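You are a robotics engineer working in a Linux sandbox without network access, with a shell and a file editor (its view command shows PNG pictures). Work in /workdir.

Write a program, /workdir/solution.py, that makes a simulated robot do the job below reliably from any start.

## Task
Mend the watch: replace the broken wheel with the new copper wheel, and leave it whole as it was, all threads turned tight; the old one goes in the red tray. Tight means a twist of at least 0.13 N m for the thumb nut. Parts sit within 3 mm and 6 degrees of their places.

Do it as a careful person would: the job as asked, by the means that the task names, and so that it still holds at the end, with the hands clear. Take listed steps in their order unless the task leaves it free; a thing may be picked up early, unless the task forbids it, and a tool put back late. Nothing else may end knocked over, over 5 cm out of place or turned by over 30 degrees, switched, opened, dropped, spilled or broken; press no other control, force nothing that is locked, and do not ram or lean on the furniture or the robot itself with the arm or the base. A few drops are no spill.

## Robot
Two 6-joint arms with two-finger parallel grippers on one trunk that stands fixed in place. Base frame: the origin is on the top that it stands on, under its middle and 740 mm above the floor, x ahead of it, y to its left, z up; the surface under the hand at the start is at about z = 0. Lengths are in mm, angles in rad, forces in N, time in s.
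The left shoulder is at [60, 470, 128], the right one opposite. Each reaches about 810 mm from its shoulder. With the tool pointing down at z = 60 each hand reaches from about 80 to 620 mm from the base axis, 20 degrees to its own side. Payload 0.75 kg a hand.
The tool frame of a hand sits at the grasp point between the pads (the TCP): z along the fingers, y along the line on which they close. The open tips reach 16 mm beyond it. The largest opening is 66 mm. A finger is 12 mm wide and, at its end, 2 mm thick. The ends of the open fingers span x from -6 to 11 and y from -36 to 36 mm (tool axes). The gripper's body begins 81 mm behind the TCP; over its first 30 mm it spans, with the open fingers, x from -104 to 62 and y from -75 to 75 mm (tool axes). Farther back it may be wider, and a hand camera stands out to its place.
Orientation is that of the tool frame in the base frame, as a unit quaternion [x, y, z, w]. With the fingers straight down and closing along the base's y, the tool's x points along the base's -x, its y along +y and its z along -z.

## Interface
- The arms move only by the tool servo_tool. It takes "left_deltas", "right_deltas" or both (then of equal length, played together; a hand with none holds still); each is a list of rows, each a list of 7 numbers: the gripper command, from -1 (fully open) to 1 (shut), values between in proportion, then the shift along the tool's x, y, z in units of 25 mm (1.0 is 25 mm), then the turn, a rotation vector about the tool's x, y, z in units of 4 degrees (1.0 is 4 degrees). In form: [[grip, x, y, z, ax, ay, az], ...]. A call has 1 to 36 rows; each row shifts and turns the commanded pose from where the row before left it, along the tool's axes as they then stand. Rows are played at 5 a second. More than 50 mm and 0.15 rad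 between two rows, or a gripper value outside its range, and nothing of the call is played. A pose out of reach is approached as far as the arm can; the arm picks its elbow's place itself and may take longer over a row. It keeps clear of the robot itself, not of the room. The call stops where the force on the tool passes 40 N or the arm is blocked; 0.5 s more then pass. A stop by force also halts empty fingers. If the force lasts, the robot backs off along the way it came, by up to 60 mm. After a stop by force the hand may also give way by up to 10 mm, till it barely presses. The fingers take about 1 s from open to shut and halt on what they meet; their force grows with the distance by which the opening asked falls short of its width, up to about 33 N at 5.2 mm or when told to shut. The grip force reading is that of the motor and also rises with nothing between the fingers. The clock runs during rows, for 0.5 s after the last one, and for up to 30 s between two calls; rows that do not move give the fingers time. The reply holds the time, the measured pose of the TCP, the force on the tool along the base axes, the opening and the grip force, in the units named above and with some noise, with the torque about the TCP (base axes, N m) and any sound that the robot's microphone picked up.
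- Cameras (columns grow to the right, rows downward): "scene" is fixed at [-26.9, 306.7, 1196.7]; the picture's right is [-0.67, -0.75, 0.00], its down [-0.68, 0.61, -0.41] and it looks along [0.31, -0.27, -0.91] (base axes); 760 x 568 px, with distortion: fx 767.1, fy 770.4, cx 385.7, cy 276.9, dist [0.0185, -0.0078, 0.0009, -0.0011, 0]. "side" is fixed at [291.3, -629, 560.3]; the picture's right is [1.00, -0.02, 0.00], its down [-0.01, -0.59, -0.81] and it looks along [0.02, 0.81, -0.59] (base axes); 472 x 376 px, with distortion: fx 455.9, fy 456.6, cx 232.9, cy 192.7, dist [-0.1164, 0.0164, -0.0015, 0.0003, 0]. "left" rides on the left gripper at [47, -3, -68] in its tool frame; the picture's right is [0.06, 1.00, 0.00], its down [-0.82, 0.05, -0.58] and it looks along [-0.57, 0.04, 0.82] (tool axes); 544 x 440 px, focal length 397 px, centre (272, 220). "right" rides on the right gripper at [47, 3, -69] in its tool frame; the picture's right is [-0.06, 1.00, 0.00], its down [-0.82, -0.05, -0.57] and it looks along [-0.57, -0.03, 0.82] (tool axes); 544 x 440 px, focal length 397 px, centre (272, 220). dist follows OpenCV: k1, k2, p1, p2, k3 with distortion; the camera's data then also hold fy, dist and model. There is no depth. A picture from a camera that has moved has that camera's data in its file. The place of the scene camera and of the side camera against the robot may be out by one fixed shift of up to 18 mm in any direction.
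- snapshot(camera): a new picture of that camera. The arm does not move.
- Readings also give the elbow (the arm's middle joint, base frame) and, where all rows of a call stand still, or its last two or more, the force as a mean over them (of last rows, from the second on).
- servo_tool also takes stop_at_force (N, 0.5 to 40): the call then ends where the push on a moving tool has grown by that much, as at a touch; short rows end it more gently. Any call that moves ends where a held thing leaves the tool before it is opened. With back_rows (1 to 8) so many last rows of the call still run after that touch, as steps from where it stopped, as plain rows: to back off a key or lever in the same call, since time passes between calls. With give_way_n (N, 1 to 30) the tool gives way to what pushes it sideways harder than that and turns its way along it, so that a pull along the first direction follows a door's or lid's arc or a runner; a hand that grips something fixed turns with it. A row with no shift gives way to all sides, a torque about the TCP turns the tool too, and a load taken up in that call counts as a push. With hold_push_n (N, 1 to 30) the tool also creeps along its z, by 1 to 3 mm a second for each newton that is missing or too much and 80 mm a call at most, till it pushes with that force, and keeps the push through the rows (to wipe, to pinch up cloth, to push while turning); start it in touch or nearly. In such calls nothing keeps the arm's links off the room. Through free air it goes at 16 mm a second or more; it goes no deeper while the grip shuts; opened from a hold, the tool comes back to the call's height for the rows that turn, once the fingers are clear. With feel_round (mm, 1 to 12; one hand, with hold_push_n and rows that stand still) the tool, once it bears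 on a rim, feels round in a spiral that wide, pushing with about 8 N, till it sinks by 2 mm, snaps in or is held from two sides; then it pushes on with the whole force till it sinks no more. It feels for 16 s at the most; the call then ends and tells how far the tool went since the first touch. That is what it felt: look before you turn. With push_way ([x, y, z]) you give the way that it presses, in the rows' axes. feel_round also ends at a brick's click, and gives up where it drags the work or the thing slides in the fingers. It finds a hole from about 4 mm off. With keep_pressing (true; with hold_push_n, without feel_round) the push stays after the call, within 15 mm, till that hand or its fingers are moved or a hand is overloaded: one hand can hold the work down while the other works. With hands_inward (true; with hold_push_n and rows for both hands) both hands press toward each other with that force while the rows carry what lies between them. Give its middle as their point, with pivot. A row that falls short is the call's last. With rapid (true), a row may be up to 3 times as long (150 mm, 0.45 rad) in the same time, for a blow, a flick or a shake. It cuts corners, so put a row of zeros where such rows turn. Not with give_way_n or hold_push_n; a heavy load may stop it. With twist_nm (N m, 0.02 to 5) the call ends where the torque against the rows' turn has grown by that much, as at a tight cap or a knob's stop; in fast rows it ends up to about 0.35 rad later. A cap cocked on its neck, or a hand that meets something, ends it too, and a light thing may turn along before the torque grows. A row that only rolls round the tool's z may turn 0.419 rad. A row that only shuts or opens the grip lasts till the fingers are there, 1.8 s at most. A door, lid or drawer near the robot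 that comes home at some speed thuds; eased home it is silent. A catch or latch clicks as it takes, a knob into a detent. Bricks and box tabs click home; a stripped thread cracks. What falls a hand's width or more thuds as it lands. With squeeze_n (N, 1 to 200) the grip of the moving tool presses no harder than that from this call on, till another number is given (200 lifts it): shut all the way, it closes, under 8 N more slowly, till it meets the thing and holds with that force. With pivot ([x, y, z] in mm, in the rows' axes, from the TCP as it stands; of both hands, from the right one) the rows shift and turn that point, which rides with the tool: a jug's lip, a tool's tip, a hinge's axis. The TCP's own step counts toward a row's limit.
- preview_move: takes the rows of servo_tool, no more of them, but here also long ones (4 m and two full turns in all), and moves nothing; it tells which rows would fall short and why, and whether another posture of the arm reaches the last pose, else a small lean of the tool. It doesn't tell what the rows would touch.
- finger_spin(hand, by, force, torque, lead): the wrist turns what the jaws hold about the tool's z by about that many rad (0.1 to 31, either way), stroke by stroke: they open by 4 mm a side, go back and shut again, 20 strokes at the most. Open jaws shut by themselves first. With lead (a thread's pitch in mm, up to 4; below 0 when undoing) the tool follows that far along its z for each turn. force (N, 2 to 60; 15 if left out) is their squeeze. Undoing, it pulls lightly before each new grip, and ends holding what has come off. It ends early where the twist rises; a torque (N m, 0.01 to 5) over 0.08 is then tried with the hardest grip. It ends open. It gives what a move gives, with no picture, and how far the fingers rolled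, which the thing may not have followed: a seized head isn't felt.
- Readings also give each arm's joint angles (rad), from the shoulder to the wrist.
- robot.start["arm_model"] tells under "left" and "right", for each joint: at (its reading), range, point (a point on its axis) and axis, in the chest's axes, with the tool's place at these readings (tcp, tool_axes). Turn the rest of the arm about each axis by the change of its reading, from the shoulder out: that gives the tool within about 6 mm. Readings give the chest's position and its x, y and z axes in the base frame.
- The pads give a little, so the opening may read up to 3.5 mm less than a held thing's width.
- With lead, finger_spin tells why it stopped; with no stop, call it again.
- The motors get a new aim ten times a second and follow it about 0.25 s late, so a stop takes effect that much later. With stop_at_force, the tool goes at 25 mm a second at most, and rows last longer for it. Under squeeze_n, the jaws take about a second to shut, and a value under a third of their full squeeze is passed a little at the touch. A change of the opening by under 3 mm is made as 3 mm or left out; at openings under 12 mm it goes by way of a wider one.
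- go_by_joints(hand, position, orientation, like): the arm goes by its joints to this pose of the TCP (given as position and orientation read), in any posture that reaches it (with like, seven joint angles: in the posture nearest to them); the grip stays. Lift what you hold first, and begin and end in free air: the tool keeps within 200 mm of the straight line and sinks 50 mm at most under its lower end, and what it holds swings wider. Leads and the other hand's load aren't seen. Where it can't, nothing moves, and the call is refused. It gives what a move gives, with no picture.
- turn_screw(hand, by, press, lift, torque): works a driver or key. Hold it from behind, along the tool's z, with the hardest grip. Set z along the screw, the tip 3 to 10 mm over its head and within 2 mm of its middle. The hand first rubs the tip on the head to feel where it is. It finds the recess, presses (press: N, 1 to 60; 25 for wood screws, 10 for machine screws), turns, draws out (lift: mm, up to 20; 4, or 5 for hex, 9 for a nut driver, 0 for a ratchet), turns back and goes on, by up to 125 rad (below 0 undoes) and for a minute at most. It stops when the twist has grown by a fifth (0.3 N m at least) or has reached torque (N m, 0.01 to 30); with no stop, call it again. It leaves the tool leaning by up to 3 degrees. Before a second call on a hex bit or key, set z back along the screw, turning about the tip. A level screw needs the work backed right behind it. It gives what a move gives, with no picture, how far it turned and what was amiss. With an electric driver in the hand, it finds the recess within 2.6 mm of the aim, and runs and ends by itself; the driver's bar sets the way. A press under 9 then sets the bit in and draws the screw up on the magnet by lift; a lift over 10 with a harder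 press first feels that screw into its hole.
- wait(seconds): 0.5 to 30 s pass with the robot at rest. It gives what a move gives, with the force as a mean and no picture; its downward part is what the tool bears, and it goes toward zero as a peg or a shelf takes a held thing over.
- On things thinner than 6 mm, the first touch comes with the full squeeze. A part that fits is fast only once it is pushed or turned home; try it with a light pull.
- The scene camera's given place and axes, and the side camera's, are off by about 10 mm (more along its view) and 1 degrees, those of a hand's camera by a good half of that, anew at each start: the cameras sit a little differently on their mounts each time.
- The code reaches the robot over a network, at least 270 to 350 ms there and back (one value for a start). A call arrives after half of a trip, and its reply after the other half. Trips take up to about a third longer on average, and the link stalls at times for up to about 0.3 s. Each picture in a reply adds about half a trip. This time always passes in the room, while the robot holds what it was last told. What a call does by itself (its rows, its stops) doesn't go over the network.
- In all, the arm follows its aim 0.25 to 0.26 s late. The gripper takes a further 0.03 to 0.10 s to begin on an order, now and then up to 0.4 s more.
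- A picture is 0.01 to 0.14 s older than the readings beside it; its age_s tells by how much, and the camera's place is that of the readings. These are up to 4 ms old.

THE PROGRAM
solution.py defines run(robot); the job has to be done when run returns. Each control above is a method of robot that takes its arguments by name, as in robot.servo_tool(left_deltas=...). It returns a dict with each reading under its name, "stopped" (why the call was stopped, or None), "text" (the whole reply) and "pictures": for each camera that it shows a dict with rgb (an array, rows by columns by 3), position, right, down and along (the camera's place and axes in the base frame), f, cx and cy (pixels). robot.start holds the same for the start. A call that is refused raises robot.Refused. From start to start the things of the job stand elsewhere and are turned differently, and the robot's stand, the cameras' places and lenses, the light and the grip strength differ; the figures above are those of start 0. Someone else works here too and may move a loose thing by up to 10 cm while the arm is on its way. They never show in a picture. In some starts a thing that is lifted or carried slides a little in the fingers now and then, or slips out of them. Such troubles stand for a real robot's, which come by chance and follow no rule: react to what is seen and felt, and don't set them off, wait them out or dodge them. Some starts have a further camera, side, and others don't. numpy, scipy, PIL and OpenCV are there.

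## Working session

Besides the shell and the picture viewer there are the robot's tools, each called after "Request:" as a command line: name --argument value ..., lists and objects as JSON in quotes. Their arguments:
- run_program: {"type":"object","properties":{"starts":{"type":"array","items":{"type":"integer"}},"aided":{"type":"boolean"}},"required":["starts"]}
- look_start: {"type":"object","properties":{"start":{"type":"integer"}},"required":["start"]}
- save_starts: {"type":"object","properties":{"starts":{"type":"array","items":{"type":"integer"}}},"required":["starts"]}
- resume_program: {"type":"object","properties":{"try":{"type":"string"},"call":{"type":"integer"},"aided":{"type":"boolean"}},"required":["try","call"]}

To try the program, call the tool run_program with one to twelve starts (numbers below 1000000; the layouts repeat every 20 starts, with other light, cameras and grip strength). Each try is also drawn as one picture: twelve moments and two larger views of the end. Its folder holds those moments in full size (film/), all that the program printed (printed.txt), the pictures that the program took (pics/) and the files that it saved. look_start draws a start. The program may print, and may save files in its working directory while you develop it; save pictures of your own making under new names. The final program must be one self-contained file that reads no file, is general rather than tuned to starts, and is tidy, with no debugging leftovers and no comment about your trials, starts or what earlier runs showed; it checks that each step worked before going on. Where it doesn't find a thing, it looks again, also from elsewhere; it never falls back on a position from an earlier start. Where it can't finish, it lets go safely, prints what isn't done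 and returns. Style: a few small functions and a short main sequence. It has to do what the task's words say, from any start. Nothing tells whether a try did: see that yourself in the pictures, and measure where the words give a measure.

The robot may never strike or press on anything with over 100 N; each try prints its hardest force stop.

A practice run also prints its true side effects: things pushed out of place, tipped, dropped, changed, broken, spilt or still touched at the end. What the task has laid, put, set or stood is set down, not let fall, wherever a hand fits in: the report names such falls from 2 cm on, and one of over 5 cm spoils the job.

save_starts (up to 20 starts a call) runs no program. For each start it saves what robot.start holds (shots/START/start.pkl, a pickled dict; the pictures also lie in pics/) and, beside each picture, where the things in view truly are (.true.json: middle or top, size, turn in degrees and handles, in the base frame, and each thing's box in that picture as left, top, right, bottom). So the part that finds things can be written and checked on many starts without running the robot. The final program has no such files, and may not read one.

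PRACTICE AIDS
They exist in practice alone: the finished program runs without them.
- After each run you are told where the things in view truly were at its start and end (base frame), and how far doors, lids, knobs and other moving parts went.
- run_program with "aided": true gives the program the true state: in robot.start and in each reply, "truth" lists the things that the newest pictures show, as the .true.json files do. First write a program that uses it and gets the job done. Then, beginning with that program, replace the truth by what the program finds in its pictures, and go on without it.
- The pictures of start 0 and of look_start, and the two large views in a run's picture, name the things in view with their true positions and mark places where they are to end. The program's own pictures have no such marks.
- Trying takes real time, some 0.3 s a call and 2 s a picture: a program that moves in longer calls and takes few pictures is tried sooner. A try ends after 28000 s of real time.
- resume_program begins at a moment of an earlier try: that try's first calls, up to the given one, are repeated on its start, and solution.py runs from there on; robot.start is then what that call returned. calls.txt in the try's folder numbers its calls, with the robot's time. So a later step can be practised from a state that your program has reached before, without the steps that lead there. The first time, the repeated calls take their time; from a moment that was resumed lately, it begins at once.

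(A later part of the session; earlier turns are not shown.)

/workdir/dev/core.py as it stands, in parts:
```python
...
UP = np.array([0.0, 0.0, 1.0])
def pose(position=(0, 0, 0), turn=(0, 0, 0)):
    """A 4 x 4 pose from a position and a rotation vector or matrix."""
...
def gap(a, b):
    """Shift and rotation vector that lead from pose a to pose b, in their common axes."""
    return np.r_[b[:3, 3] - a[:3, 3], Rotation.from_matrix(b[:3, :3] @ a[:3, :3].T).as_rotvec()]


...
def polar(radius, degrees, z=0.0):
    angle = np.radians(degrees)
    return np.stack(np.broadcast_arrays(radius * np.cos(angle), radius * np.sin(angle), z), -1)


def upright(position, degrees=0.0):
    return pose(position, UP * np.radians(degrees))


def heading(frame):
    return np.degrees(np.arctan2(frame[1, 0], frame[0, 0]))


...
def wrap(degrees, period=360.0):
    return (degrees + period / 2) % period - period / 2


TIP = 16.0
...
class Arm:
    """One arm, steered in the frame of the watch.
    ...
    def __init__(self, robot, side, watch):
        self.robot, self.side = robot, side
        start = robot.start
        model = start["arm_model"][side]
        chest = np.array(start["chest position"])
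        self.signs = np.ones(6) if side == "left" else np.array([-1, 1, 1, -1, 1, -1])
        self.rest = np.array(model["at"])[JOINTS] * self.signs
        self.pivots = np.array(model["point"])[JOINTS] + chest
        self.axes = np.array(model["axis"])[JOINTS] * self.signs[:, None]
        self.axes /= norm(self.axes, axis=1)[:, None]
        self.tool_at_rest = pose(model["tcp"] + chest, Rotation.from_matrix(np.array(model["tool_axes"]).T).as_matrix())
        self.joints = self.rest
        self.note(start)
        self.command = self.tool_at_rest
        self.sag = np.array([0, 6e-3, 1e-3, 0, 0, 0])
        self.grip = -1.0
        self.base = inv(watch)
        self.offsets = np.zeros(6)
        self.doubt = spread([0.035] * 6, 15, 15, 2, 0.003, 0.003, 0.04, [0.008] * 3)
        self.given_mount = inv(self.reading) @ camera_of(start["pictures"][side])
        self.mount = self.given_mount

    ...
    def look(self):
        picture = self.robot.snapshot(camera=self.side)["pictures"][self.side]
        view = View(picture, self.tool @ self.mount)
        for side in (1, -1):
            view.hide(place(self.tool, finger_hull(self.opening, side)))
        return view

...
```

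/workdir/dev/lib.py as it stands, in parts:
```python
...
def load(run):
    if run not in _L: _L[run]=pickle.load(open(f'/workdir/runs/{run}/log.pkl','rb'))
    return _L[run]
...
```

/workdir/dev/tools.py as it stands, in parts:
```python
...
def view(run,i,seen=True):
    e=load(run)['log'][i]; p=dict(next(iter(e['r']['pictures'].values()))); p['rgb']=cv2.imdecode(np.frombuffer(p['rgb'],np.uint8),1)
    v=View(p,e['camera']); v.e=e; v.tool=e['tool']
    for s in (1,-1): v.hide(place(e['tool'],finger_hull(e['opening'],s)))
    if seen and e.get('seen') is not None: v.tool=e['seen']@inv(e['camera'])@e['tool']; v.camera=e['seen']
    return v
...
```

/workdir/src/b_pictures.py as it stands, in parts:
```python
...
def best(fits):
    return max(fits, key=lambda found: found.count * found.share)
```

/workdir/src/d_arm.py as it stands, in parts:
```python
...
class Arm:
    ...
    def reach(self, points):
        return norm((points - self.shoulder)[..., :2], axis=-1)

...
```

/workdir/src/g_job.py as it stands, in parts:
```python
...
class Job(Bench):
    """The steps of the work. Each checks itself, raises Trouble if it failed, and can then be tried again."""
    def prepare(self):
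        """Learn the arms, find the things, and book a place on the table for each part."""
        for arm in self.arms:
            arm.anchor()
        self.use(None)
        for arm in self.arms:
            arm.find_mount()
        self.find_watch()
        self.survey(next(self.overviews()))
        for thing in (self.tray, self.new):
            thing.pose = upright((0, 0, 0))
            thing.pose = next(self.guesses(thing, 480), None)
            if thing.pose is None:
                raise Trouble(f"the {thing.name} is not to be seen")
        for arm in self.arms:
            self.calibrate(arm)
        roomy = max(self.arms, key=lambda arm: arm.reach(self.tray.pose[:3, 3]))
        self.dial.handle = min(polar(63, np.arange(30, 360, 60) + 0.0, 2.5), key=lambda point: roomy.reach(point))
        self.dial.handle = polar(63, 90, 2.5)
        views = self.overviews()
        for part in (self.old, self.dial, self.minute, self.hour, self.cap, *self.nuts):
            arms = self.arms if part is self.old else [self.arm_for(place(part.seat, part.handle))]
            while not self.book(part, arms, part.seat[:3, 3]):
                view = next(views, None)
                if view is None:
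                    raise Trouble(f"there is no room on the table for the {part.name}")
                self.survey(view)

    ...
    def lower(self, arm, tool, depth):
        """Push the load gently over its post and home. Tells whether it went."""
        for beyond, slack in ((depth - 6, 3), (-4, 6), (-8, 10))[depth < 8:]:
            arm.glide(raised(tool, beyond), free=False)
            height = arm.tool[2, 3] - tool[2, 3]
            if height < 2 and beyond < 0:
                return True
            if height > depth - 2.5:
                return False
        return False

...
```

```bash
cd /workdir; cat dev/devlog.py dev/mk.py dev/lib.py dev/sheet.py; ls runs runs/015_start1; python3 -c "
import json
d=json.load(open('shots/0/pics/000_scene.true.json'))
for t in d['things']: print(t)
"
```

```text
# ================= development only =================
import pickle, sys, traceback, base64, zlib
np.set_printoptions(linewidth=220, suppress=True, precision=2)
LOG = []
CALL0 = 0
NOTES = []
class Spy:
    def __init__(s, robot):
        s.robot = robot; s.start = robot.start; s.Refused = robot.Refused; s.tag = ''
    def __getattr__(s, name):
        def call(**kw):
            r = getattr(s.robot, name)(**kw)
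            k = dict(r); k['pictures'] = {c: {**p, 'rgb': cv2.imencode('.png', p['rgb'])[1].tobytes()} for c, p in r.get('pictures', {}).items()}
            f = sys._getframe(1); st = []
            while f and len(st) < 8: st.append(f.f_code.co_name); f = f.f_back
            LOG.append(dict(name=name, kw=kw, r=k, tag=s.tag, stack=st))
            return r
        return call
def extra(r):
    std = ('time', 'left_', 'right_', 'chest', 'left joints', 'right joints', 'truth')
    return ' | '.join(l for l in r['text'].split('\n') if l and not l.startswith(std))
def rep(a, tag=''):
    r = a.reply; t = a.tool; s = a.side
    print(CALL0 + len(LOG), tag, s[0], 't%.0f' % r['time'], 'tips', place(t, (0, 0, TIP)), 'lean', np.degrees(gap(pointing_down((0,0,0), heading(t) + 180), t)[3:5]), 'yaw %.1f' % wrap(heading(t) + 180),
          'cmd-', gap(a.reading, a.command)[:3], 'F', r[s + '_contact_force'], 'Tz', r[s + '_wrist_torque'][2], 'o', a.opening, r[s + '_gripper_force'], extra(r), flush=True)
def truth(robot, name):
    for e in LOG[::-1] + [dict(r=robot.start)]:
        T = [t for t in e['r'].get('truth', []) if t['name'] == name]
        if T: return [(t['centre'], t['yaw'], t['tilt']) for t in T]
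_look = Arm.look
def look(self):
    v = _look(self); LOG[-1].update(camera=v.camera.copy(), tool=self.tool, opening=self.opening, joints=self.joints, mount=self.mount); v.entry = LOG[-1]; return v
Arm.look = look
STATE = {}
def keep(*objs):
    STATE[CALL0 + len(LOG)] = pickle.dumps([{k: v for k, v in o.__dict__.items() if k not in ('robot', 'reply')} for o in objs])
def restore(robot, blob, *classes):
    out = []
    for c, d in zip(classes, pickle.loads(zlib.decompress(base64.b64decode(blob)))):
        o = c.__new__(c); o.__dict__.update(d); o.robot = robot
        if c is Arm and 'signs' not in d: o.signs = np.ones(6)
        if c is Arm and 'offsets' not in d: o.offsets = o.errors[:6]; o.doubt = spread([.005] * 6, 2, 2, 1, .003, .003, .01, [.008] * 3)
        if c is Arm: o.note(robot.start)
        out.append(o)
    return out
def run(robot):
    robot = Spy(robot)
    try: main(robot)
    finally: pickle.dump(dict(start=robot.start, log=LOG, state=STATE, notes=NOTES), open('log.pkl', 'wb'))
import sys,pickle,zlib,base64
exp=sys.argv[1]
src=''.join(open('/workdir/dev/'+f).read()+'\n' for f in ['core.py','devlog.py','x_common.py',exp+'.py'])
if len(sys.argv)>2:
    d=pickle.load(open('/workdir/runs/'+sys.argv[2]+'/log.pkl','rb'))
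    k=int(sys.argv[3]); print('kept at',list(d['state']))
    src+='BLOB=%r\nCALL0=%d\n'%(base64.b64encode(zlib.compress(d['state'][k])).decode(),k)
open('/workdir/solution.py','w').write(src)
compile(src,'s','exec')
import glob,pickle,sys,os
for _f in sorted(glob.glob('/workdir/src/[a-z]_*.py')): exec(compile(open(_f).read(),_f,'exec'))
np.set_printoptions(linewidth=220, suppress=True, precision=2)
DEG=np.array([1,1,1,57.3,57.3,57.3])
_L={}
def load(run):
    if run not in _L: _L[run]=pickle.load(open(f'/workdir/runs/{run}/log.pkl','rb'))
    return _L[run]
def picture(run,i):
    e=load(run)['log'][i]; p=dict(next(iter(e['r']['pictures'].values()))); p['rgb']=cv2.imdecode(np.frombuffer(p['rgb'],np.uint8),1); return p
def view(run,i,seen=True):
    e=load(run)['log'][i]; p=picture(run,i)
    v=View(p,e['camera'] if 'camera' in e else camera_of(p)); v.e=e; v.rgb=p['rgb']
    if 'tool' in e:
        v.tool=e['tool']
        for s in (1,-1): v.hide(place(e['tool'],finger_hull(e['opening'],s)))
        if seen and e.get('seen') is not None: v.tool=e['seen']@inv(e['camera'])@e['tool']; v.camera=e['seen']
    return v
def rect(v,c,z,r,size=600,gain=1.3,grid=5):
    u=(np.arange(size)-size/2+.5)*2*r/size
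    P=np.stack([c[0]-u[:,None]+0*u[None],c[1]-u[None]+0*u[:,None],np.full((size,size),z)],-1)
    px=v.project(P).astype(np.float32)
    im=cv2.remap(v.rgb,px[...,0],px[...,1],cv2.INTER_CUBIC)
    im=(255*(im/255.)**(1/gain)).astype(np.uint8)
    if grid:
        for x in np.arange(-int(r/grid)*grid,r+.1,grid):
            for y in np.arange(-int(r/grid)*grid,r+.1,grid):
                cv2.circle(im,(int(size/2+x*size/2/r),int(size/2+y*size/2/r)),2 if x==0 and y==0 else 1,(0,255,255),-1)
    return im
def overlay(v,frame,curves,scale=2,box=None,gain=1.3,text=''):
    im=(255*(v.rgb/255.)**(1/gain)).astype(np.uint8)
    x0,y0=0,0
    if box is not None:
        if np.isscalar(box): box=[*v.project(frame[:3,3]+5*UP),box]
        x0,y0=int(box[0]-box[2]),int(box[1]-box[2]); M=np.array([[1.,0,-x0],[0,1,-y0]]); im=cv2.warpAffine(im,M,(2*box[2],2*box[2]))
    im=cv2.resize(im,None,fx=scale,fy=scale,interpolation=cv2.INTER_CUBIC)
    for c in curves:
        pts,finds,nor,ok=find_edges(v,frame,c,1.5)
        if not len(pts): continue
        px=v.project(place(frame,pts))
        good=ok&(abs(((finds-px)*nor).sum(1))<1)
        for p,g in zip(px,good): cv2.circle(im,tuple(((p-[x0,y0]+.5)*scale*16-8).astype(int).tolist()),16,(0,255,0) if g else (255,0,255),-1,cv2.LINE_AA,4)
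    if text: cv2.putText(im,text,(4,im.shape[0]-8),0,0.5,(0,255,255),1,cv2.LINE_AA)
    return im
def save(ims,cols=3,name='v/c.png'):
    h=max(i.shape[0] for i in ims); w=max(i.shape[1] for i in ims); rows=(len(ims)+cols-1)//cols
    W=np.zeros((rows*h,cols*w,3),np.uint8)
    for k,im in enumerate(ims): W[k//cols*h:k//cols*h+im.shape[0],k%cols*w:k%cols*w+im.shape[1]]=im
    cv2.imwrite('/workdir/'+name,W[...,::-1])
def calibrate(make,p0,items,steps=3,reach=2,sig=None):
    """items: (view, guess, doubt). make(params)->curves"""
    p=np.array(p0,float); sig=np.ones(len(p)) if sig is None else np.array(sig,float); poses=[g for _,g,_ in items]
    for it in range(steps):
        n=len(p); H=np.zeros((n+6*len(items),)*2); g=np.zeros(len(H)); H[:n,:n]=np.diag(1/sig**2); g[:n]=(p-p0)/sig**2; info=[]
        for k,(v,G,D) in enumerate(items):
            f=fit(v,staged(make(p),*((12,6,3,reach) if it==0 else (3,reach))),G,D,poses[k]); poses[k]=F=f.pose; info.append((f.share,f.count))
            eye=place(inv(F),v.camera[:3,3]); base=make(p)
            def pts(q):
                out=[]
                for c,b in zip(make(q),base):
                    facing=((eye-b.points)*b.across).sum(1)>0; P0=b.points-b.wall*facing[:,None]*UP
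                    out.append((c.points-c.wall*facing[:,None]*UP)[v.sees(v.project(place(F,P0)))])
                return np.concatenate(out)
            _,fi,no,ok=map(np.concatenate,zip(*(find_edges(v,F,c,reach) for c in base)))
            ms=lambda q,s:((v.project(place(nudged(F,s),pts(q)))-fi)*no).sum(1)
            m=ms(p,np.zeros(6)); J=np.array([ms(p+1e-4*a,np.zeros(6))-m for a in np.eye(n)]+[ms(p,1e-4*a)-m for a in np.eye(6)]).T/1e-4
            w=ok/(1+(m/.6)**2); ix=np.r_[:n,n+6*k:n+6*k+6]
            H[np.ix_(ix,ix)]+=J.T@(J*w[:,None]); g[ix]+=J.T@(w*m)
            H[np.ix_(ix[n:],ix[n:])]+=inv(D); g[ix[n:]]+=inv(D)@gap(G,F)
        d=-np.linalg.solve(H,g); p=p+d[:n]; poses=[nudged(F,d[n+6*k:n+6*k+6]) for k,F in enumerate(poses)]
    print('params',p,'+-',np.sqrt(np.diag(inv(H))[:n]))
    print('shares',np.array(info)[:,0])
    return p,poses
import pickle,sys,numpy as np,cv2
def pics(run):
    d=pickle.load(open(f'{run}/log.pkl','rb'))
    out=[]
    for i,e in enumerate(d['log']):
        for c,p in e['r'].get('pictures',{}).items():
            im=p['rgb']
            if isinstance(im,bytes): im=cv2.imdecode(np.frombuffer(im,np.uint8),1)
            out.append((i,e.get('tag',''),c,im))
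    return out
def sheet(items,name,cols=3,scale=1.0):
    w,h=int(544*scale),int(440*scale)
    rows=(len(items)+cols-1)//cols
    W=np.zeros((rows*h,cols*w,3),np.uint8)
    for k,(i,tag,c,im) in enumerate(items):
        im=cv2.resize(im,(w,h),interpolation=cv2.INTER_AREA if scale<1 else cv2.INTER_CUBIC).copy()
        cv2.putText(im,f'{i} {tag}',(4,h-8),0,0.55,(0,255,0),1,cv2.LINE_AA)
        W[k//cols*h:k//cols*h+h,k%cols*w:k%cols*w+w]=im
    cv2.imwrite(name,W[...,::-1])
if __name__=='__main__':
    P=pics(sys.argv[1])
    print(' '.join(f'{i}:{t}' for i,t,c,_ in P)) if len(sys.argv)<3 else None
    if len(sys.argv)>2:
        sel=sys.argv[2]
        if ':' in sel:
            a,b=map(int,sel.split(':')); P=[p for p in P if a<=p[0]<=b]
        elif sel!='all':
            s=list(map(int,sel.split(','))); P=[p for p in P if p[0] in s]
        sheet(P,'v/s.png',int(sys.argv[3]) if len(sys.argv)>3 else 3,float(sys.argv[4]) if len(sys.argv)>4 else 1)
runs:
002_start0
003_start0
003_start7
004_start0
004_start11
004_start5
004_start7
005_start0
005_start7
006_start0
007_start0
008_start0
009_start0
010_start0
011_start0
012_start0
013_start0
014_start1
014_start10
014_start12
014_start13
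014_start15
014_start17
014_start2
014_start3
014_start4
014_start6
014_start8
014_start9
015_start1
015_start2

runs/015_start1:
calls.txt
film
film.png
log.pkl
out.txt
pics
printed.txt
solution.py
{'name': 'brass centre wheel', 'centre': [318.0, 60.0, 27.0], 'size': [52.0, 52.0, 29.0], 'yaw': -90.0, 'tilt': 0, 'foot_top_z': [12.0, 41.0], 'box': [346, 328, 377, 358]}
{'name': 'copper wheel', 'centre': [145.0, -134.0, 9.0], 'size': [44.0, 44.0, 17.0], 'yaw': -156.0, 'tilt': 0, 'foot_top_z': [0.0, 17.0], 'box': [506, 333, 533, 359]}
{'name': 'small steel wheel', 'centre': [298.0, 25.0, 21.0], 'size': [36.0, 36.0, 17.0], 'yaw': 71.0, 'tilt': 0, 'foot_top_z': [12.0, 29.0], 'box': [374, 328, 386, 348]}
{'name': 'dial ring', 'centre': [318.0, 60.0, 36.0], 'size': [171.0, 173.0, 8.0], 'yaw': -90.0, 'tilt': 0, 'foot_top_z': [32.0, 40.0], 'box': [306, 288, 414, 391]}
{'name': 'short hour hand', 'centre': [309.0, 44.0, 46.0], 'size': [19.0, 55.0, 10.0], 'yaw': 150.0, 'tilt': 0, 'foot_top_z': [41.0, 51.0], 'box': [355, 328, 389, 342]}
{'name': 'long minute hand', 'centre': [343.0, 60.0, 56.0], 'size': [19.0, 68.0, 10.0], 'yaw': -90.0, 'tilt': 0, 'foot_top_z': [51.0, 61.0], 'box': [337, 308, 366, 340]}
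{'name': 'thumb nut', 'centre': [354.0, -2.0, 45.0], 'size': [21.0, 21.0, 10.0], 'yaw': -90.0, 'tilt': 0, 'foot_top_z': [40.0, 50.0], 'box': [369, 289, 382, 303]}
{'name': 'thumb nut', 'centre': [354.0, 122.0, 45.0], 'size': [21.0, 21.0, 10.0], 'yaw': -90.0, 'tilt': 0, 'foot_top_z': [40.0, 50.0], 'box': [309, 337, 323, 352]}
{'name': 'thumb nut', 'centre': [246.0, 60.0, 45.0], 'size': [21.0, 21.0, 10.0], 'yaw': -90.0, 'tilt': 0, 'foot_top_z': [40.0, 50.0], 'box': [384, 361, 397, 376]}
{'name': 'centre cap', 'centre': [318.0, 60.0, 68.0], 'size': [16.0, 16.0, 12.0], 'yaw': -90.0, 'tilt': 0, 'foot_top_z': [62.0, 74.0], 'box': [355, 325, 365, 337]}
{'name': 'broken wheel', 'centre': [307.0, 103.0, 21.0], 'size': [44.0, 44.0, 17.0], 'yaw': -66.0, 'tilt': 0, 'foot_top_z': [12.0, 29.0], 'box': [342, 351, 356, 361]}
{'name': 'watch scrap', 'top': [321.0, -151.0, 4.0], 'size': [94.0, 74.0], 'yaw': 2.0}
{'name': 'watch case', 'centre': [358.0, 60.0, 38.0], 'size': [178.0, 258.0, 60.0], 'yaw': -90.0, 'tilt': 0, 'foot_top_z': [8.0, 68.0], 'box': [291, 267, 416, 396]}
{'name': 'red tray', 'centre': [321.0, -151.0, 10.0], 'size': [100.0, 80.0, 20.0], 'yaw': 2.0, 'tilt': 0, 'foot_top_z': [0.0, 20.0], 'box': [420, 235, 488, 297]}
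{'name': 'leaflet', 'centre': [621.0, 91.0, 133.0], 'size': [420.0, 193.0, 265.0], 'yaw': -87.0, 'tilt': 0, 'foot_top_z': [0.0, 265.0], 'box': [58, 47, 360, 349]}
{'name': 'green plug', 'centre': [407.0, 518.0, 6.0], 'size': [12.0, 12.0, 50.0], 'yaw': -90.0, 'tilt': 90, 'foot_top_z': [0.0, 12.0], 'box': [84, 480, 104, 507]}
```

View /workdir/start0/pics/000_scene.png

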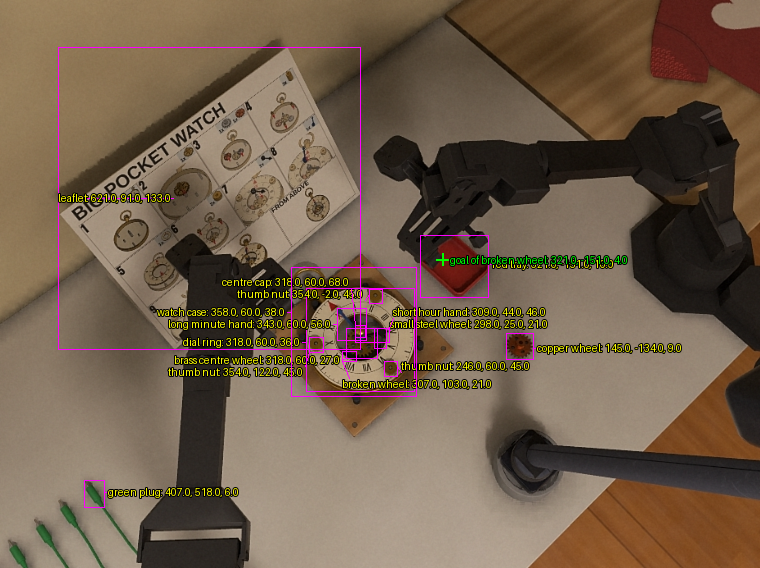

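```bash
cd /workdir; mkdir -p dev/old; mv dev/e*.py dev/an*.py dev/t[0-9]*.py dev/base0.py dev/core.py dev/devlog.py dev/mk.py dev/tools.py dev/v0.py dev/x_common.py dev/kin.py dev/old/ 
cat > dev/harness.py <<'EOF'


# ================= development only =================
import pickle, sys, traceback, base64, zlib, time as _time
np.set_printoptions(linewidth=250, suppress=True, precision=1)
LOG, STATE, CALL0, BLOB, DEPTH, JOB, FITS = [], {}, 0, None, [0], [None], []
STOP_AFTER = None
OUT = open('out.txt', 'w')
def say(*a): print('  ' * DEPTH[0] + ' '.join(str(x) for x in a), file=OUT, flush=True)
def pp(f): return '%s h%.1f l%.1f' % (f[:3, 3], heading(f), np.degrees(np.arccos(np.clip(f[2, 2], -1, 1))))
def extra(r):
    std = ('time', 'left_', 'right_', 'chest', 'left joints', 'right joints', 'truth')
    return ' | '.join(l for l in r['text'].split('\n') if l and not l.startswith(std))[:260]
class Spy:
    def __init__(s, robot):
        s.robot = robot; s.start = robot.start; s.Refused = robot.Refused
    def __getattr__(s, name):
        def call(**kw):
            f = sys._getframe(1); st = []
            while f and len(st) < 30:
                if f.f_code.co_name not in ('traced', 'play', 'call', '<genexpr>', 'look', 'new_look'): st.append(f.f_code.co_name)
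                f = f.f_back
            try: r = getattr(s.robot, name)(**kw)
            except s.Refused as e:
                say('REFUSED', name, e); raise
            k = dict(r); k['pictures'] = {c: {**p, 'rgb': cv2.imencode('.png', p['rgb'], [cv2.IMWRITE_PNG_COMPRESSION, 1])[1].tobytes()} for c, p in r.get('pictures', {}).items()}
            LOG.append(dict(name=name, kw=kw, r=k, tag='<'.join(st[:3]), stack=st))
            if name == 'snapshot': say('#%d' % (len(LOG) - 1), 'PIC', kw['camera'], '<'.join(st[:3]))
            return r
        return call
_note = Arm.note
def note(a, r):
    _note(a, r)
    if LOG and r is not a.robot.start and hasattr(a, 'command'):
        s = a.side; t = a.tool; e = LOG[-1]; e['est'] = t; e['side'] = s
        say('#%d' % (len(LOG) - 1), s[0], 't%.0f' % r['time'], '<'.join(e['stack'][:2]), a.tips, 'y%.0f' % wrap(heading(t) + 180), 'l%.1f' % np.degrees(np.arccos(min(1, -t[2, 2]))),
            'c', gap(a.reading, a.command)[:3].round(0), 'F', np.round(r[s + '_contact_force']), 'Tz', r[s + '_wrist_torque'][2], 'o', a.opening, extra(r))
Arm.note = note
NAMES = {'cap': 'centre cap', 'minute hand': 'long minute hand', 'hour hand': 'short hour hand', 'dial': 'dial ring'}
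def truths():
    for e in LOG[::-1]:
        if e['r'].get('truth'): return e['r']['truth']
    return []
WATCH = [None]
def true_pose(part):
    for t in truths():
        if t['name'] == 'watch case':
            WATCH[0] = upright(np.array(t['centre']) * [1, 1, 0] - polar(40, t['yaw'] + 90), t['yaw'] + 90)
    if WATCH[0] is None: return ''
    out = []
    for t in truths():
        if t['name'] == NAMES.get(part.name, part.name):
            off = {'minute hand': 25, 'hour hand': 18}.get(part.name, 0)
            c = np.array(t['centre']) - polar(off, t['yaw'] + 90); c[2] = t['foot_top_z'][0]
            f = inv(WATCH[0]) @ upright(c, t['yaw'] + 90 * (part.name != 'red tray'))
            out.append((norm(gap(f, part.pose)[:3]), 'TRUE %s h%.0f tilt%d' % (f[:3, 3], heading(f), t['tilt'])))
    return min(out)[1] if out else ''
_look = Arm.look
def new_look(self):
    v = _look(self); LOG[-1].update(camera=v.camera.copy(), tool=self.tool, opening=self.opening, joints=self.joints, mount=self.mount, held=self.held if self.load else None); v.entry = LOG[-1]; return v
Arm.look = new_look
_fit = fit
def fit(*a, **k):
    r = _fit(*a, **k); FITS.append(r); return r
def fits():
    b = best(FITS) if FITS else None
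    return 'fits %d best %.2f/%d' % (len(FITS), b.share, b.count) if b else ''
_sight = Arm.sight
def sight(a, view, *x, **k):
    del FITS[:]; t0 = a.tool; ok = _sight(a, view, *x, **k); g = gap(t0 @ pose(TIP * UP), a.tool @ pose(TIP * UP))
    say('sight', ok, fits(), 'moved', g[:3], np.degrees(g[3:])); view.entry['seen'] = view.camera.copy(); return ok
Arm.sight = sight
_find = find
def find(view, part, *x, **k):
    del FITS[:]; ok = _find(view, part, *x, **k); say('find', part.name, ok, fits(), pp(part.pose), true_pose(part))
    if hasattr(view, 'entry'): view.entry.setdefault('finds', []).append((part.name, part.pose.copy(), ok))
    return ok
def trace(cls, name, after=None):
    inner = getattr(cls, name)
    def traced(self, *a, **k):
        show = [x.name if isinstance(x, Part) else x.side if isinstance(x, Arm) else np.round(x, 1) if isinstance(x, (float, int)) or (isinstance(x, np.ndarray) and x.ndim == 1) else '' for x in a]
        say('>', name, *show); DEPTH[0] += 1; del FITS[:]
        try:
            r = inner(self, *a, **k)
            if after: say('=', name, r if isinstance(r, (bool, np.bool_)) else '', after(self, *a))
            return r
        except Trouble as t:
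            if not getattr(t, 'told', 0): say('!! TROUBLE', t); t.told = 1
            raise
        finally: DEPTH[0] -= 1
    traced.__name__ = name
    setattr(cls, name, traced)
for _n, _a in dict(prepare=lambda j: {p.name: s for p, s in j.booked.items()}, calibrate=None, take_off=None, discard=None, put_on=None, tighten=None, locate=None, grasp=None, take=None,
                   unscrew=None, set_down=None, insert=None, lower=lambda *a: '', rehearse=lambda j, *a: j.post_turn, let_go=None, release=None, press=None,
                   gauge=lambda j, arm, *a: '%s held %s at %s' % (fits(), gap(pose(TIP * UP, np.diag([-1.0, 1, -1])), arm.held) * [1, 1, 1, 57.3, 57.3, 57.3], pp(arm.tool @ arm.held)),
                   check=lambda j, arm, part, *a: '%s %s %s' % (fits(), pp(part.pose), true_pose(part))).items():
    if hasattr(Job, _n): trace(Job, _n, _a)
def dump(job):
    ix = lambda p: None if p is None else job.things.index(p)
    plain = lambda o, skip: {k: v for k, v in o.__dict__.items() if k not in skip and isinstance(v, (np.ndarray, float, int, bool, str, tuple, type(None), np.bool_))}
    return pickle.dumps(dict(job=plain(job, ('cells',)), booked={ix(p): s for p, s in job.booked.items()}, things=[plain(p, ()) for p in job.things],
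                             arms=[(plain(a, ('load',)), ix(a.load)) for a in job.arms], start=START0, done=DONE[0]))
def restore(job, d):
    job.__dict__.update(d['job']); job.booked = {job.things[i]: s for i, s in d['booked'].items()}
    ticks = np.arange(-520, 520 + CELL / 2, CELL); job.cells = np.stack(np.broadcast_arrays(ticks[:, None], ticks[None], 0.0), -1)
    for p, s in zip(job.things, d['things']): p.__dict__.update({k: v for k, v in s.items() if k in KEEP})
    for a, (s, load) in zip(job.arms, d['arms']):
        a.__dict__.update(s); a.load = None if load is None else job.things[load]; _note(a, job.robot.start)
KEEP = ('pose', 'seat', 'handle')
DONE, SKIP, START0 = [0], 0, None
class Halt(BaseException): pass
_attempt = attempt
def attempt(job, step, *parts):
    if DONE[0] == 0 and BLOB: restore(job, BLOB)
    if DONE[0] >= SKIP:
        if STOP_AFTER is not None and DONE[0] > STOP_AFTER: raise Halt
        STATE[CALL0 + len(LOG)] = dump(job); say('=== STEP', DONE[0], step.__name__, *(p.name for p in parts), 'at call', CALL0 + len(LOG), 'cpu %.0f' % _time.process_time())
        _attempt(job, step, *parts)
    DONE[0] += 1
_run = run
def run(robot):
    global START0, BLOB, SKIP
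    robot = Spy(robot)
    if BLOB:
        BLOB = pickle.loads(zlib.decompress(base64.b64decode(BLOB))); SKIP = BLOB['done']
        robot.start = {**BLOB['start'], **{k: v for k, v in robot.start.items() if k != 'pictures'}}
    START0 = {'arm_model': robot.start['arm_model'], 'pictures': {c: {k: v for k, v in p.items() if k != 'rgb'} for c, p in robot.start['pictures'].items()}}
    try: _run(robot)
    except Halt: pass
    except Exception:
        traceback.print_exc(file=OUT); OUT.flush(); print(traceback.format_exc()[-700:])
    finally: pickle.dump(dict(start=robot.start, log=LOG, state=STATE), open('log.pkl', 'wb'))
EOF
cat > dev/mk.py <<'EOF'
"""mk.py [clean] [from=RUN:STEP] [stop=N] [extra=file]"""
import sys,pickle,zlib,base64,glob
a=dict((x.split('=')+[''])[:2] for x in sys.argv[1:])
src=''.join(open(f).read() for f in sorted(glob.glob('/workdir/src/[a-z]_*.py')))
if 'clean' not in a:
    src+=open('/workdir/dev/harness.py').read()
    if 'from' in a:
        run,step=a['from'].split(':')
        d=pickle.load(open(f'/workdir/runs/{run}/log.pkl','rb'))
        k=[k for k,v in d['state'].items() if pickle.loads(v)['done']==int(step)][0]
        print('resume at call',k)
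        src+='BLOB=%r\nCALL0=%d\n'%(base64.b64encode(zlib.compress(d['state'][k])).decode(),k)
    if 'stop' in a: src+='STOP_AFTER=%s\n'%a['stop']
    if 'extra' in a: src+=open('/workdir/dev/'+a['extra']).read()
compile(src,'s','exec')
open('/workdir/solution.py','w').write(src)
print(len(src.split('\n')),'lines')
EOF
python3 - <<'EOF'
import re
p='/workdir/src/g_job.py'; s=open(p).read()
s=s.replace('''        roomy = max(self.arms, key=lambda arm: arm.reach(self.tray.pose[:3, 3]))
        self.dial.handle = min(polar(63, np.arange(30, 360, 60) + 0.0, 2.5), key=lambda point: roomy.reach(point))
        self.dial.handle = polar(63, 90, 2.5)
''','')
s=s.replace("for beyond, slack in ((depth - 6, 3), (-4, 6), (-8, 10))[depth < 8:]:","for beyond in (depth - 6, -4, -8)[int(depth < 8):]:")
open(p,'w').write(s)
EOF
python3 dev/mk.py; head -5 runs/015_start1/calls.txt; python3 -m pyflakes solution.py 2>&1 | head; python3 -c "
import pickle
s=pickle.load(open('shots/0/start.pkl','rb'))
import solution as S
class R: start=s
j=S.Job(R); print(j.arms[0].tips, j.arms[1].tips)
"; rm -f out.txt
```

```text
1213 lines
1 2.5 s servo_tool
2 3.6 s go_by_joints
3 5.1 s servo_tool
4 7.2 s servo_tool
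5 10.5 s servo_tool
python3.13: No module named pyflakes
[362.9 205.4 202.6] [278.1 -73.9 250.2]
```

Request:
run_program --starts '[0]' --aided true

```text
start 0: the program ran to its end; ended at 1950 s after 801 calls; force stops 0; side effects: none; picture: runs/016_start0/film.png
truly, at the start (base frame, mm): brass centre wheel middle [318.0, 60.0, 27.0], turned -90.0 degrees; copper wheel middle [145.0, -134.0, 9.0], turned -156.0 degrees; small steel wheel middle [298.0, 25.0, 21.0], turned 71.0 degrees; dial ring middle [318.0, 60.0, 36.0], turned -90.0 degrees; short hour hand middle [309.0, 44.0, 46.0], turned 150.0 degrees; long minute hand middle [343.0, 60.0, 56.0], turned -90.0 degrees; thumb nut middle [354.0, -2.0, 45.0], turned -90.0 degrees; thumb nut middle [354.0, 122.0, 45.0], turned -90.0 degrees; thumb nut middle [246.0, 60.0, 45.0], turned -90.0 degrees; centre cap middle [318.0, 60.0, 68.0], turned -90.0 degrees; broken wheel middle [307.0, 103.0, 21.0], turned -66.0 degrees; watch scrap top [321.0, -151.0, 4.0], turned 2.0 degrees; watch case middle [358.0, 60.0, 38.0], turned -90.0 degrees; red tray middle [321.0, -151.0, 10.0], turned 2.0 degrees; leaflet middle [621.0, 91.0, 133.0], turned -87.0 degrees; green plug middle [407.0, 518.0, 6.0], turned -90.0 degrees
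truly, at the end (base frame, mm): brass centre wheel middle [318.0, 61.0, 27.0], turned -91.0 degrees; copper wheel middle [307.0, 104.0, 21.0], turned 131.0 degrees; small steel wheel middle [297.0, 27.0, 21.0], turned 70.0 degrees; dial ring middle [318.0, 61.0, 36.0], turned -91.0 degrees; short hour hand middle [165.0, 142.0, 5.0], turned -88.0 degrees; long minute hand middle [159.0, -21.0, 5.0], turned -89.0 degrees; thumb nut middle [403.0, -105.0, 5.0], turned -162.0 degrees; thumb nut middle [355.0, 123.0, 45.0], turned -26.0 degrees; thumb nut middle [246.0, 63.0, 45.0], turned 162.0 degrees; centre cap middle [215.0, 216.0, 6.0], turned -89.0 degrees; broken wheel middle [322.0, -152.0, 13.0], turned 13.0 degrees; watch scrap top [321.0, -151.0, 4.0], turned 2.0 degrees; green lead middle [286.0, 540.0, 2.0]; green plug middle [407.0, 518.0, 6.0], turned -90.0 degrees; green plug middle [407.0, 562.0, 6.0], turned -90.0 degrees; green plug middle [407.0, 603.0, 6.0], turned -90.0 degrees
the thumb nut does not come free; trying again
the fingers missed the thumb nut; trying again
the fingers missed the thumb nut; trying again
the thumb nut does not sit in its place; trying again
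the thumb nut does not go on; trying again
the thumb nut does not go on; trying again
the thumb nut does not go on; trying again
the thumb nut does not go on
Not done: put on thumb nut; tighten thumb nut; put on hour hand; put on minute hand; put on cap
```

```bash
cd /workdir; wc runs/016_start0/out.txt; grep -v '^ *#' runs/016_start0/out.txt | cut -c1-220 | head -150
```

```text
 1196 20102 99487 runs/016_start0/out.txt
=== STEP 0 prepare at call 0 cpu 0
> prepare
  > calibrate left
    sight True fits 4 best 0.93/488 moved [-10.6  -4.    1.5] [-2.   2.9  3. ]
    sight True fits 4 best 0.92/392 moved [ 0.  -0.3 -0.2] [-0.1  0.1 -0. ]
    sight True fits 4 best 0.92/370 moved [ 0.1  0.2 -0.1] [-0. -0.  0.]
  > calibrate right
    sight True fits 4 best 0.93/487 moved [-3.3  3.1 -1.3] [-1.4 -3.7  6.8]
    sight True fits 4 best 0.90/375 moved [-0.  -0.5  0.1] [-0.1 -0.6  0.1]
    sight True fits 4 best 0.93/385 moved [-0.2  0.1  0.2] [ 0.2  0.1 -0. ]
  = prepare  {'broken wheel': array([-156.,    4.,    0.]), 'dial': array([  0., 220.,   0.]), 'minute hand': array([-184.,  -80.,    0.]), 'hour hand': array([-172.,   80.,    0.]), 'cap': array([-104.,  156.,    0.]), 
=== STEP 1 take_off cap at call 23 cpu 3
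> take_off cap
  > take cap
    > locate cap 
      sight True fits 1 best 0.95/246 moved [-1.   0.1  0.1] [-0. -0.  0.]
      find cap True fits 1 best 0.96/77 [-0.  -0.  61.7] h0.0 l0.1 TRUE [ 0.  0. 62.] h0 tilt0
    > grasp left cap
  > set_down left [-104.  156.    0.]
    > gauge left 
      = gauge True fits 1 best 1.00/53 held [ 2.2 -0.   1.7  0.4 -0.2 -0.1] at [-100.9  152.7   29.9] h1.2 l1.7
    > release left
=== STEP 2 take_off minute hand at call 41 cpu 3
> take_off minute hand
  > take minute hand
    > locate minute hand 
      sight True fits 1 best 0.96/260 moved [ 0.6 -0.9 -0.5] [ 0.  -0.   0.1]
      find minute hand True fits 1 best 0.93/112 [ 0.4  0.2 50.1] h-0.0 l0.5 TRUE [ 0.  0. 51.] h0 tilt0
    > grasp left minute hand
  > set_down left [-184.  -80.    0.]
    > gauge left 
      = gauge True fits 1 best 0.98/105 held [ 1.5  0.   2.9  0.  -0.7  0.1] at [-182.4  -82.5   29.2] h0.8 l1.1
    > release left
=== STEP 3 take_off hour hand at call 59 cpu 3
> take_off hour hand
  > take hour hand
    > locate hour hand 
      sight True fits 1 best 0.99/266 moved [-0.5 -0.2  0.5] [-0.  -0.   0.1]
      find hour hand True fits 1 best 0.75/90 [-0.2 -0.7 39.3] h-120.0 l0.9 TRUE [ 0.  -0.4 41. ] h-120 tilt0
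    > grasp left hour hand
  > set_down left [-172.   80.    0.]
    > gauge left 
      = gauge True fits 1 best 0.97/102 held [ 1.5  0.1  1.4 -0.1 -1.1 -0.9] at [-172.5   77.4   31.4] h2.1 l1.8
    > release left
=== STEP 4 take_off thumb nut at call 76 cpu 4
> take_off thumb nut
  > take thumb nut
    > locate thumb nut 
      sight True fits 1 best 0.87/120 moved [ 0.1 -0.4 -0.2] [ 0.  0. -0.]
      find thumb nut True fits 1 best 0.82/82 [35.8 61.8 39.9] h0.0 l0.1 TRUE [37. 62. 40.] h0 tilt0
    > grasp left thumb nut
    > unscrew left thumb nut
  > set_down left [104. 156.   0.]
    > gauge left 
      = gauge True fits 1 best 0.78/58 held [  0.8   0.1   2.8  -0.1  -0.  120.7] at [104.6 155.1  30.6] h-119.4 l0.8
    > release left
=== STEP 5 take_off thumb nut at call 116 cpu 4
> take_off thumb nut
  > take thumb nut
    > locate thumb nut 
      sight True fits 1 best 0.89/135 moved [0.3 0.4 0.4] [-0.  -0.   0.1]
      find thumb nut True fits 1 best 0.83/83 [-71.4   0.   40. ] h0.0 l0.2 TRUE [-72.   0.  40.] h0 tilt0
    > grasp left thumb nut
    > unscrew left thumb nut
  > set_down left [-152.  156.    0.]
    > gauge left 
      = gauge True fits 1 best 0.82/66 held [  0.3   0.1   3.6   0.   -0.2 105.6] at [-152.7  151.8   26.7] h-103.8 l1.3
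    > release left
=== STEP 6 take_off thumb nut at call 155 cpu 4
> take_off thumb nut
  > take thumb nut
    > locate thumb nut 
      sight False fits 1 best 0.24/31 moved [0. 0. 0.] [0. 0. 0.]
      find thumb nut False fits 1 best 0.37/37 [ 36.  -62.4  40. ] h0.0 l0.0 TRUE [ 37.1 -62.1  40. ] h0 tilt0
    > grasp right thumb nut
    > unscrew right thumb nut
    !! TROUBLE the thumb nut does not come free
> let_go
  > set_down right [  92. -156.    0.]
    > gauge right 
      = gauge False fits 1 best 0.25/19 held [  -1.5    0.     4.2    0.3   -0.2 -128.5] at [  92.  -152.3   30.6] h131.5 l0.9
    > release right
> take_off thumb nut
  > take thumb nut
    > locate thumb nut 
      find thumb nut True fits 4 best 0.56/56 [  90.5 -156.    -4. ] h131.1 l0.9 TRUE [  81. -164.    0.] h-72 tilt0
      find thumb nut False fits 3 best 0.43/43 [  90.5 -156.    -4. ] h131.1 l0.9 TRUE [  81. -164.    0.] h-72 tilt0
      find thumb nut True fits 4 best 0.93/93 [  88.9 -157.1    0.8] h131.4 l0.1 TRUE [  81. -164.    0.] h-72 tilt0
      find thumb nut True fits 1 best 0.87/87 [  88.1 -155.     0.4] h131.4 l0.1 TRUE [  81. -164.    0.] h-72 tilt0
    > grasp right thumb nut
  > set_down right [  92. -156.    0.]
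    > gauge right 
      = gauge True fits 1 best 0.74/55 held [   2.3   -0.2    2.    -0.    -0.2 -128.5] at [  87.2 -158.9   13.7] h131.2 l1.0
    > release right
=== STEP 7 take_off dial at call 225 cpu 5
> take_off dial
  > take dial
    > locate dial 
      sight True fits 1 best 0.99/184 moved [ 0.2  1.8 -0.3] [ 0.1  0.  -0.4]
      find dial True fits 1 best 0.98/183 [ 0.1 -0.  31.8] h0.0 l0.1 TRUE [ 0.  0. 32.] h0 tilt0
    > grasp left dial
  > set_down left [  0. 220.   0.]
    > gauge left 
      = gauge True fits 1 best 0.96/137 held [  2.8 -62.2   1.9  -0.1   0.    0.3] at [  0.2 220.7  28. ] h1.0 l0.9
    > release left
=== STEP 8 discard broken wheel at call 245 cpu 6
> discard broken wheel
  > locate red tray
    find red tray True fits 1 best 1.00/90 [  14.8 -209.1   -1.7] h2.4 l0.2 TRUE [   4. -212.    0.] h2 tilt0
  > take broken wheel right
    > locate broken wheel right
      sight True fits 1 best 0.67/307 moved [ 0.5 -1.   0.2] [-0.  -0.1 -0.1]
      find broken wheel True fits 1 best 0.78/93 [-11.2  42.4  11.9] h5.9 l0.1 TRUE [-11.  42.  12.] h24 tilt0
    > grasp left broken wheel
  > set_down left [-156.    4.    0.]
    > gauge left 
      = gauge True fits 1 best 0.84/63 held [  2.3   0.1   7.5   0.   -0.2 -81.2] at [-151.    -3.2   31.4] h82.3 l0.8
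    > release left
  > take broken wheel right
    > locate broken wheel right
      find broken wheel True fits 4 best 0.77/92 [-158.1  -10.4   -0.4] h83.8 l0.1 TRUE [-153.   -2.    0.] h102 tilt0
      find broken wheel True fits 1 best 0.78/94 [-157.3   -9.7   -0.2] h83.8 l0.2 TRUE [-153.   -2.    0.] h102 tilt0
    > grasp right broken wheel
  > set_down right [  14.8 -209.1    2.3]
    > gauge right 
      = gauge True fits 1 best 0.87/66 held [  3.2   0.    4.3  -0.1   0.3 -81.6] at [  15.  -207.4   35.2] h84.6 l0.8
    > release right
=== STEP 9 put_on copper wheel at call 291 cpu 6
> put_on copper wheel
  > rehearse left copper wheel
    sight True fits 1 best 0.78/218 moved [ 0.  -0.1  0.1] [ 0.  -0.  -0.1]
    sight True fits 1 best 0.79/203 moved [-0.2  0.2 -0.4] [ 0.1  0.  -0. ]
    = rehearse  -0.036983201633188224
  > take copper wheel left
    > locate copper wheel left
      find copper wheel True fits 4 best 0.89/103 [-162.7 -206.5   -0.4] h5.9 l0.2 TRUE [-172. -195.    0.] h-66 tilt0
      find copper wheel True fits 1 best 0.88/105 [-162.  -204.4   -0.1] h5.9 l0.2 TRUE [-172. -195.    0.] h-66 tilt0
    > grasp right copper wheel
  > set_down right [-156.    4.    0.]
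    > gauge right 
      = gauge True fits 1 best 0.91/74 held [ 3.6 -0.   8.3  0.2 -0.  -3.2] at [-154.     5.2   32.7] h6.0 l0.6
    > release right
  > take copper wheel left
    > locate copper wheel left
      find copper wheel True fits 4 best 0.91/105 [-147.3   13.2   -0.1] h24.0 l0.1 TRUE [-148.   12.    0.] h-66 tilt0
      find copper wheel True fits 1 best 0.86/100 [-147.9   13.1    0.1] h24.0 l0.2 TRUE [-148.   12.    0.] h-66 tilt0
    > grasp left copper wheel
  > gauge left 
    = gauge True fits 1 best 0.93/71 held [  2.4   0.    8.   -0.1  -0.1 -23.2] at [-146.3    9.2    9.4] h24.4 l0.3
  > insert left 
```

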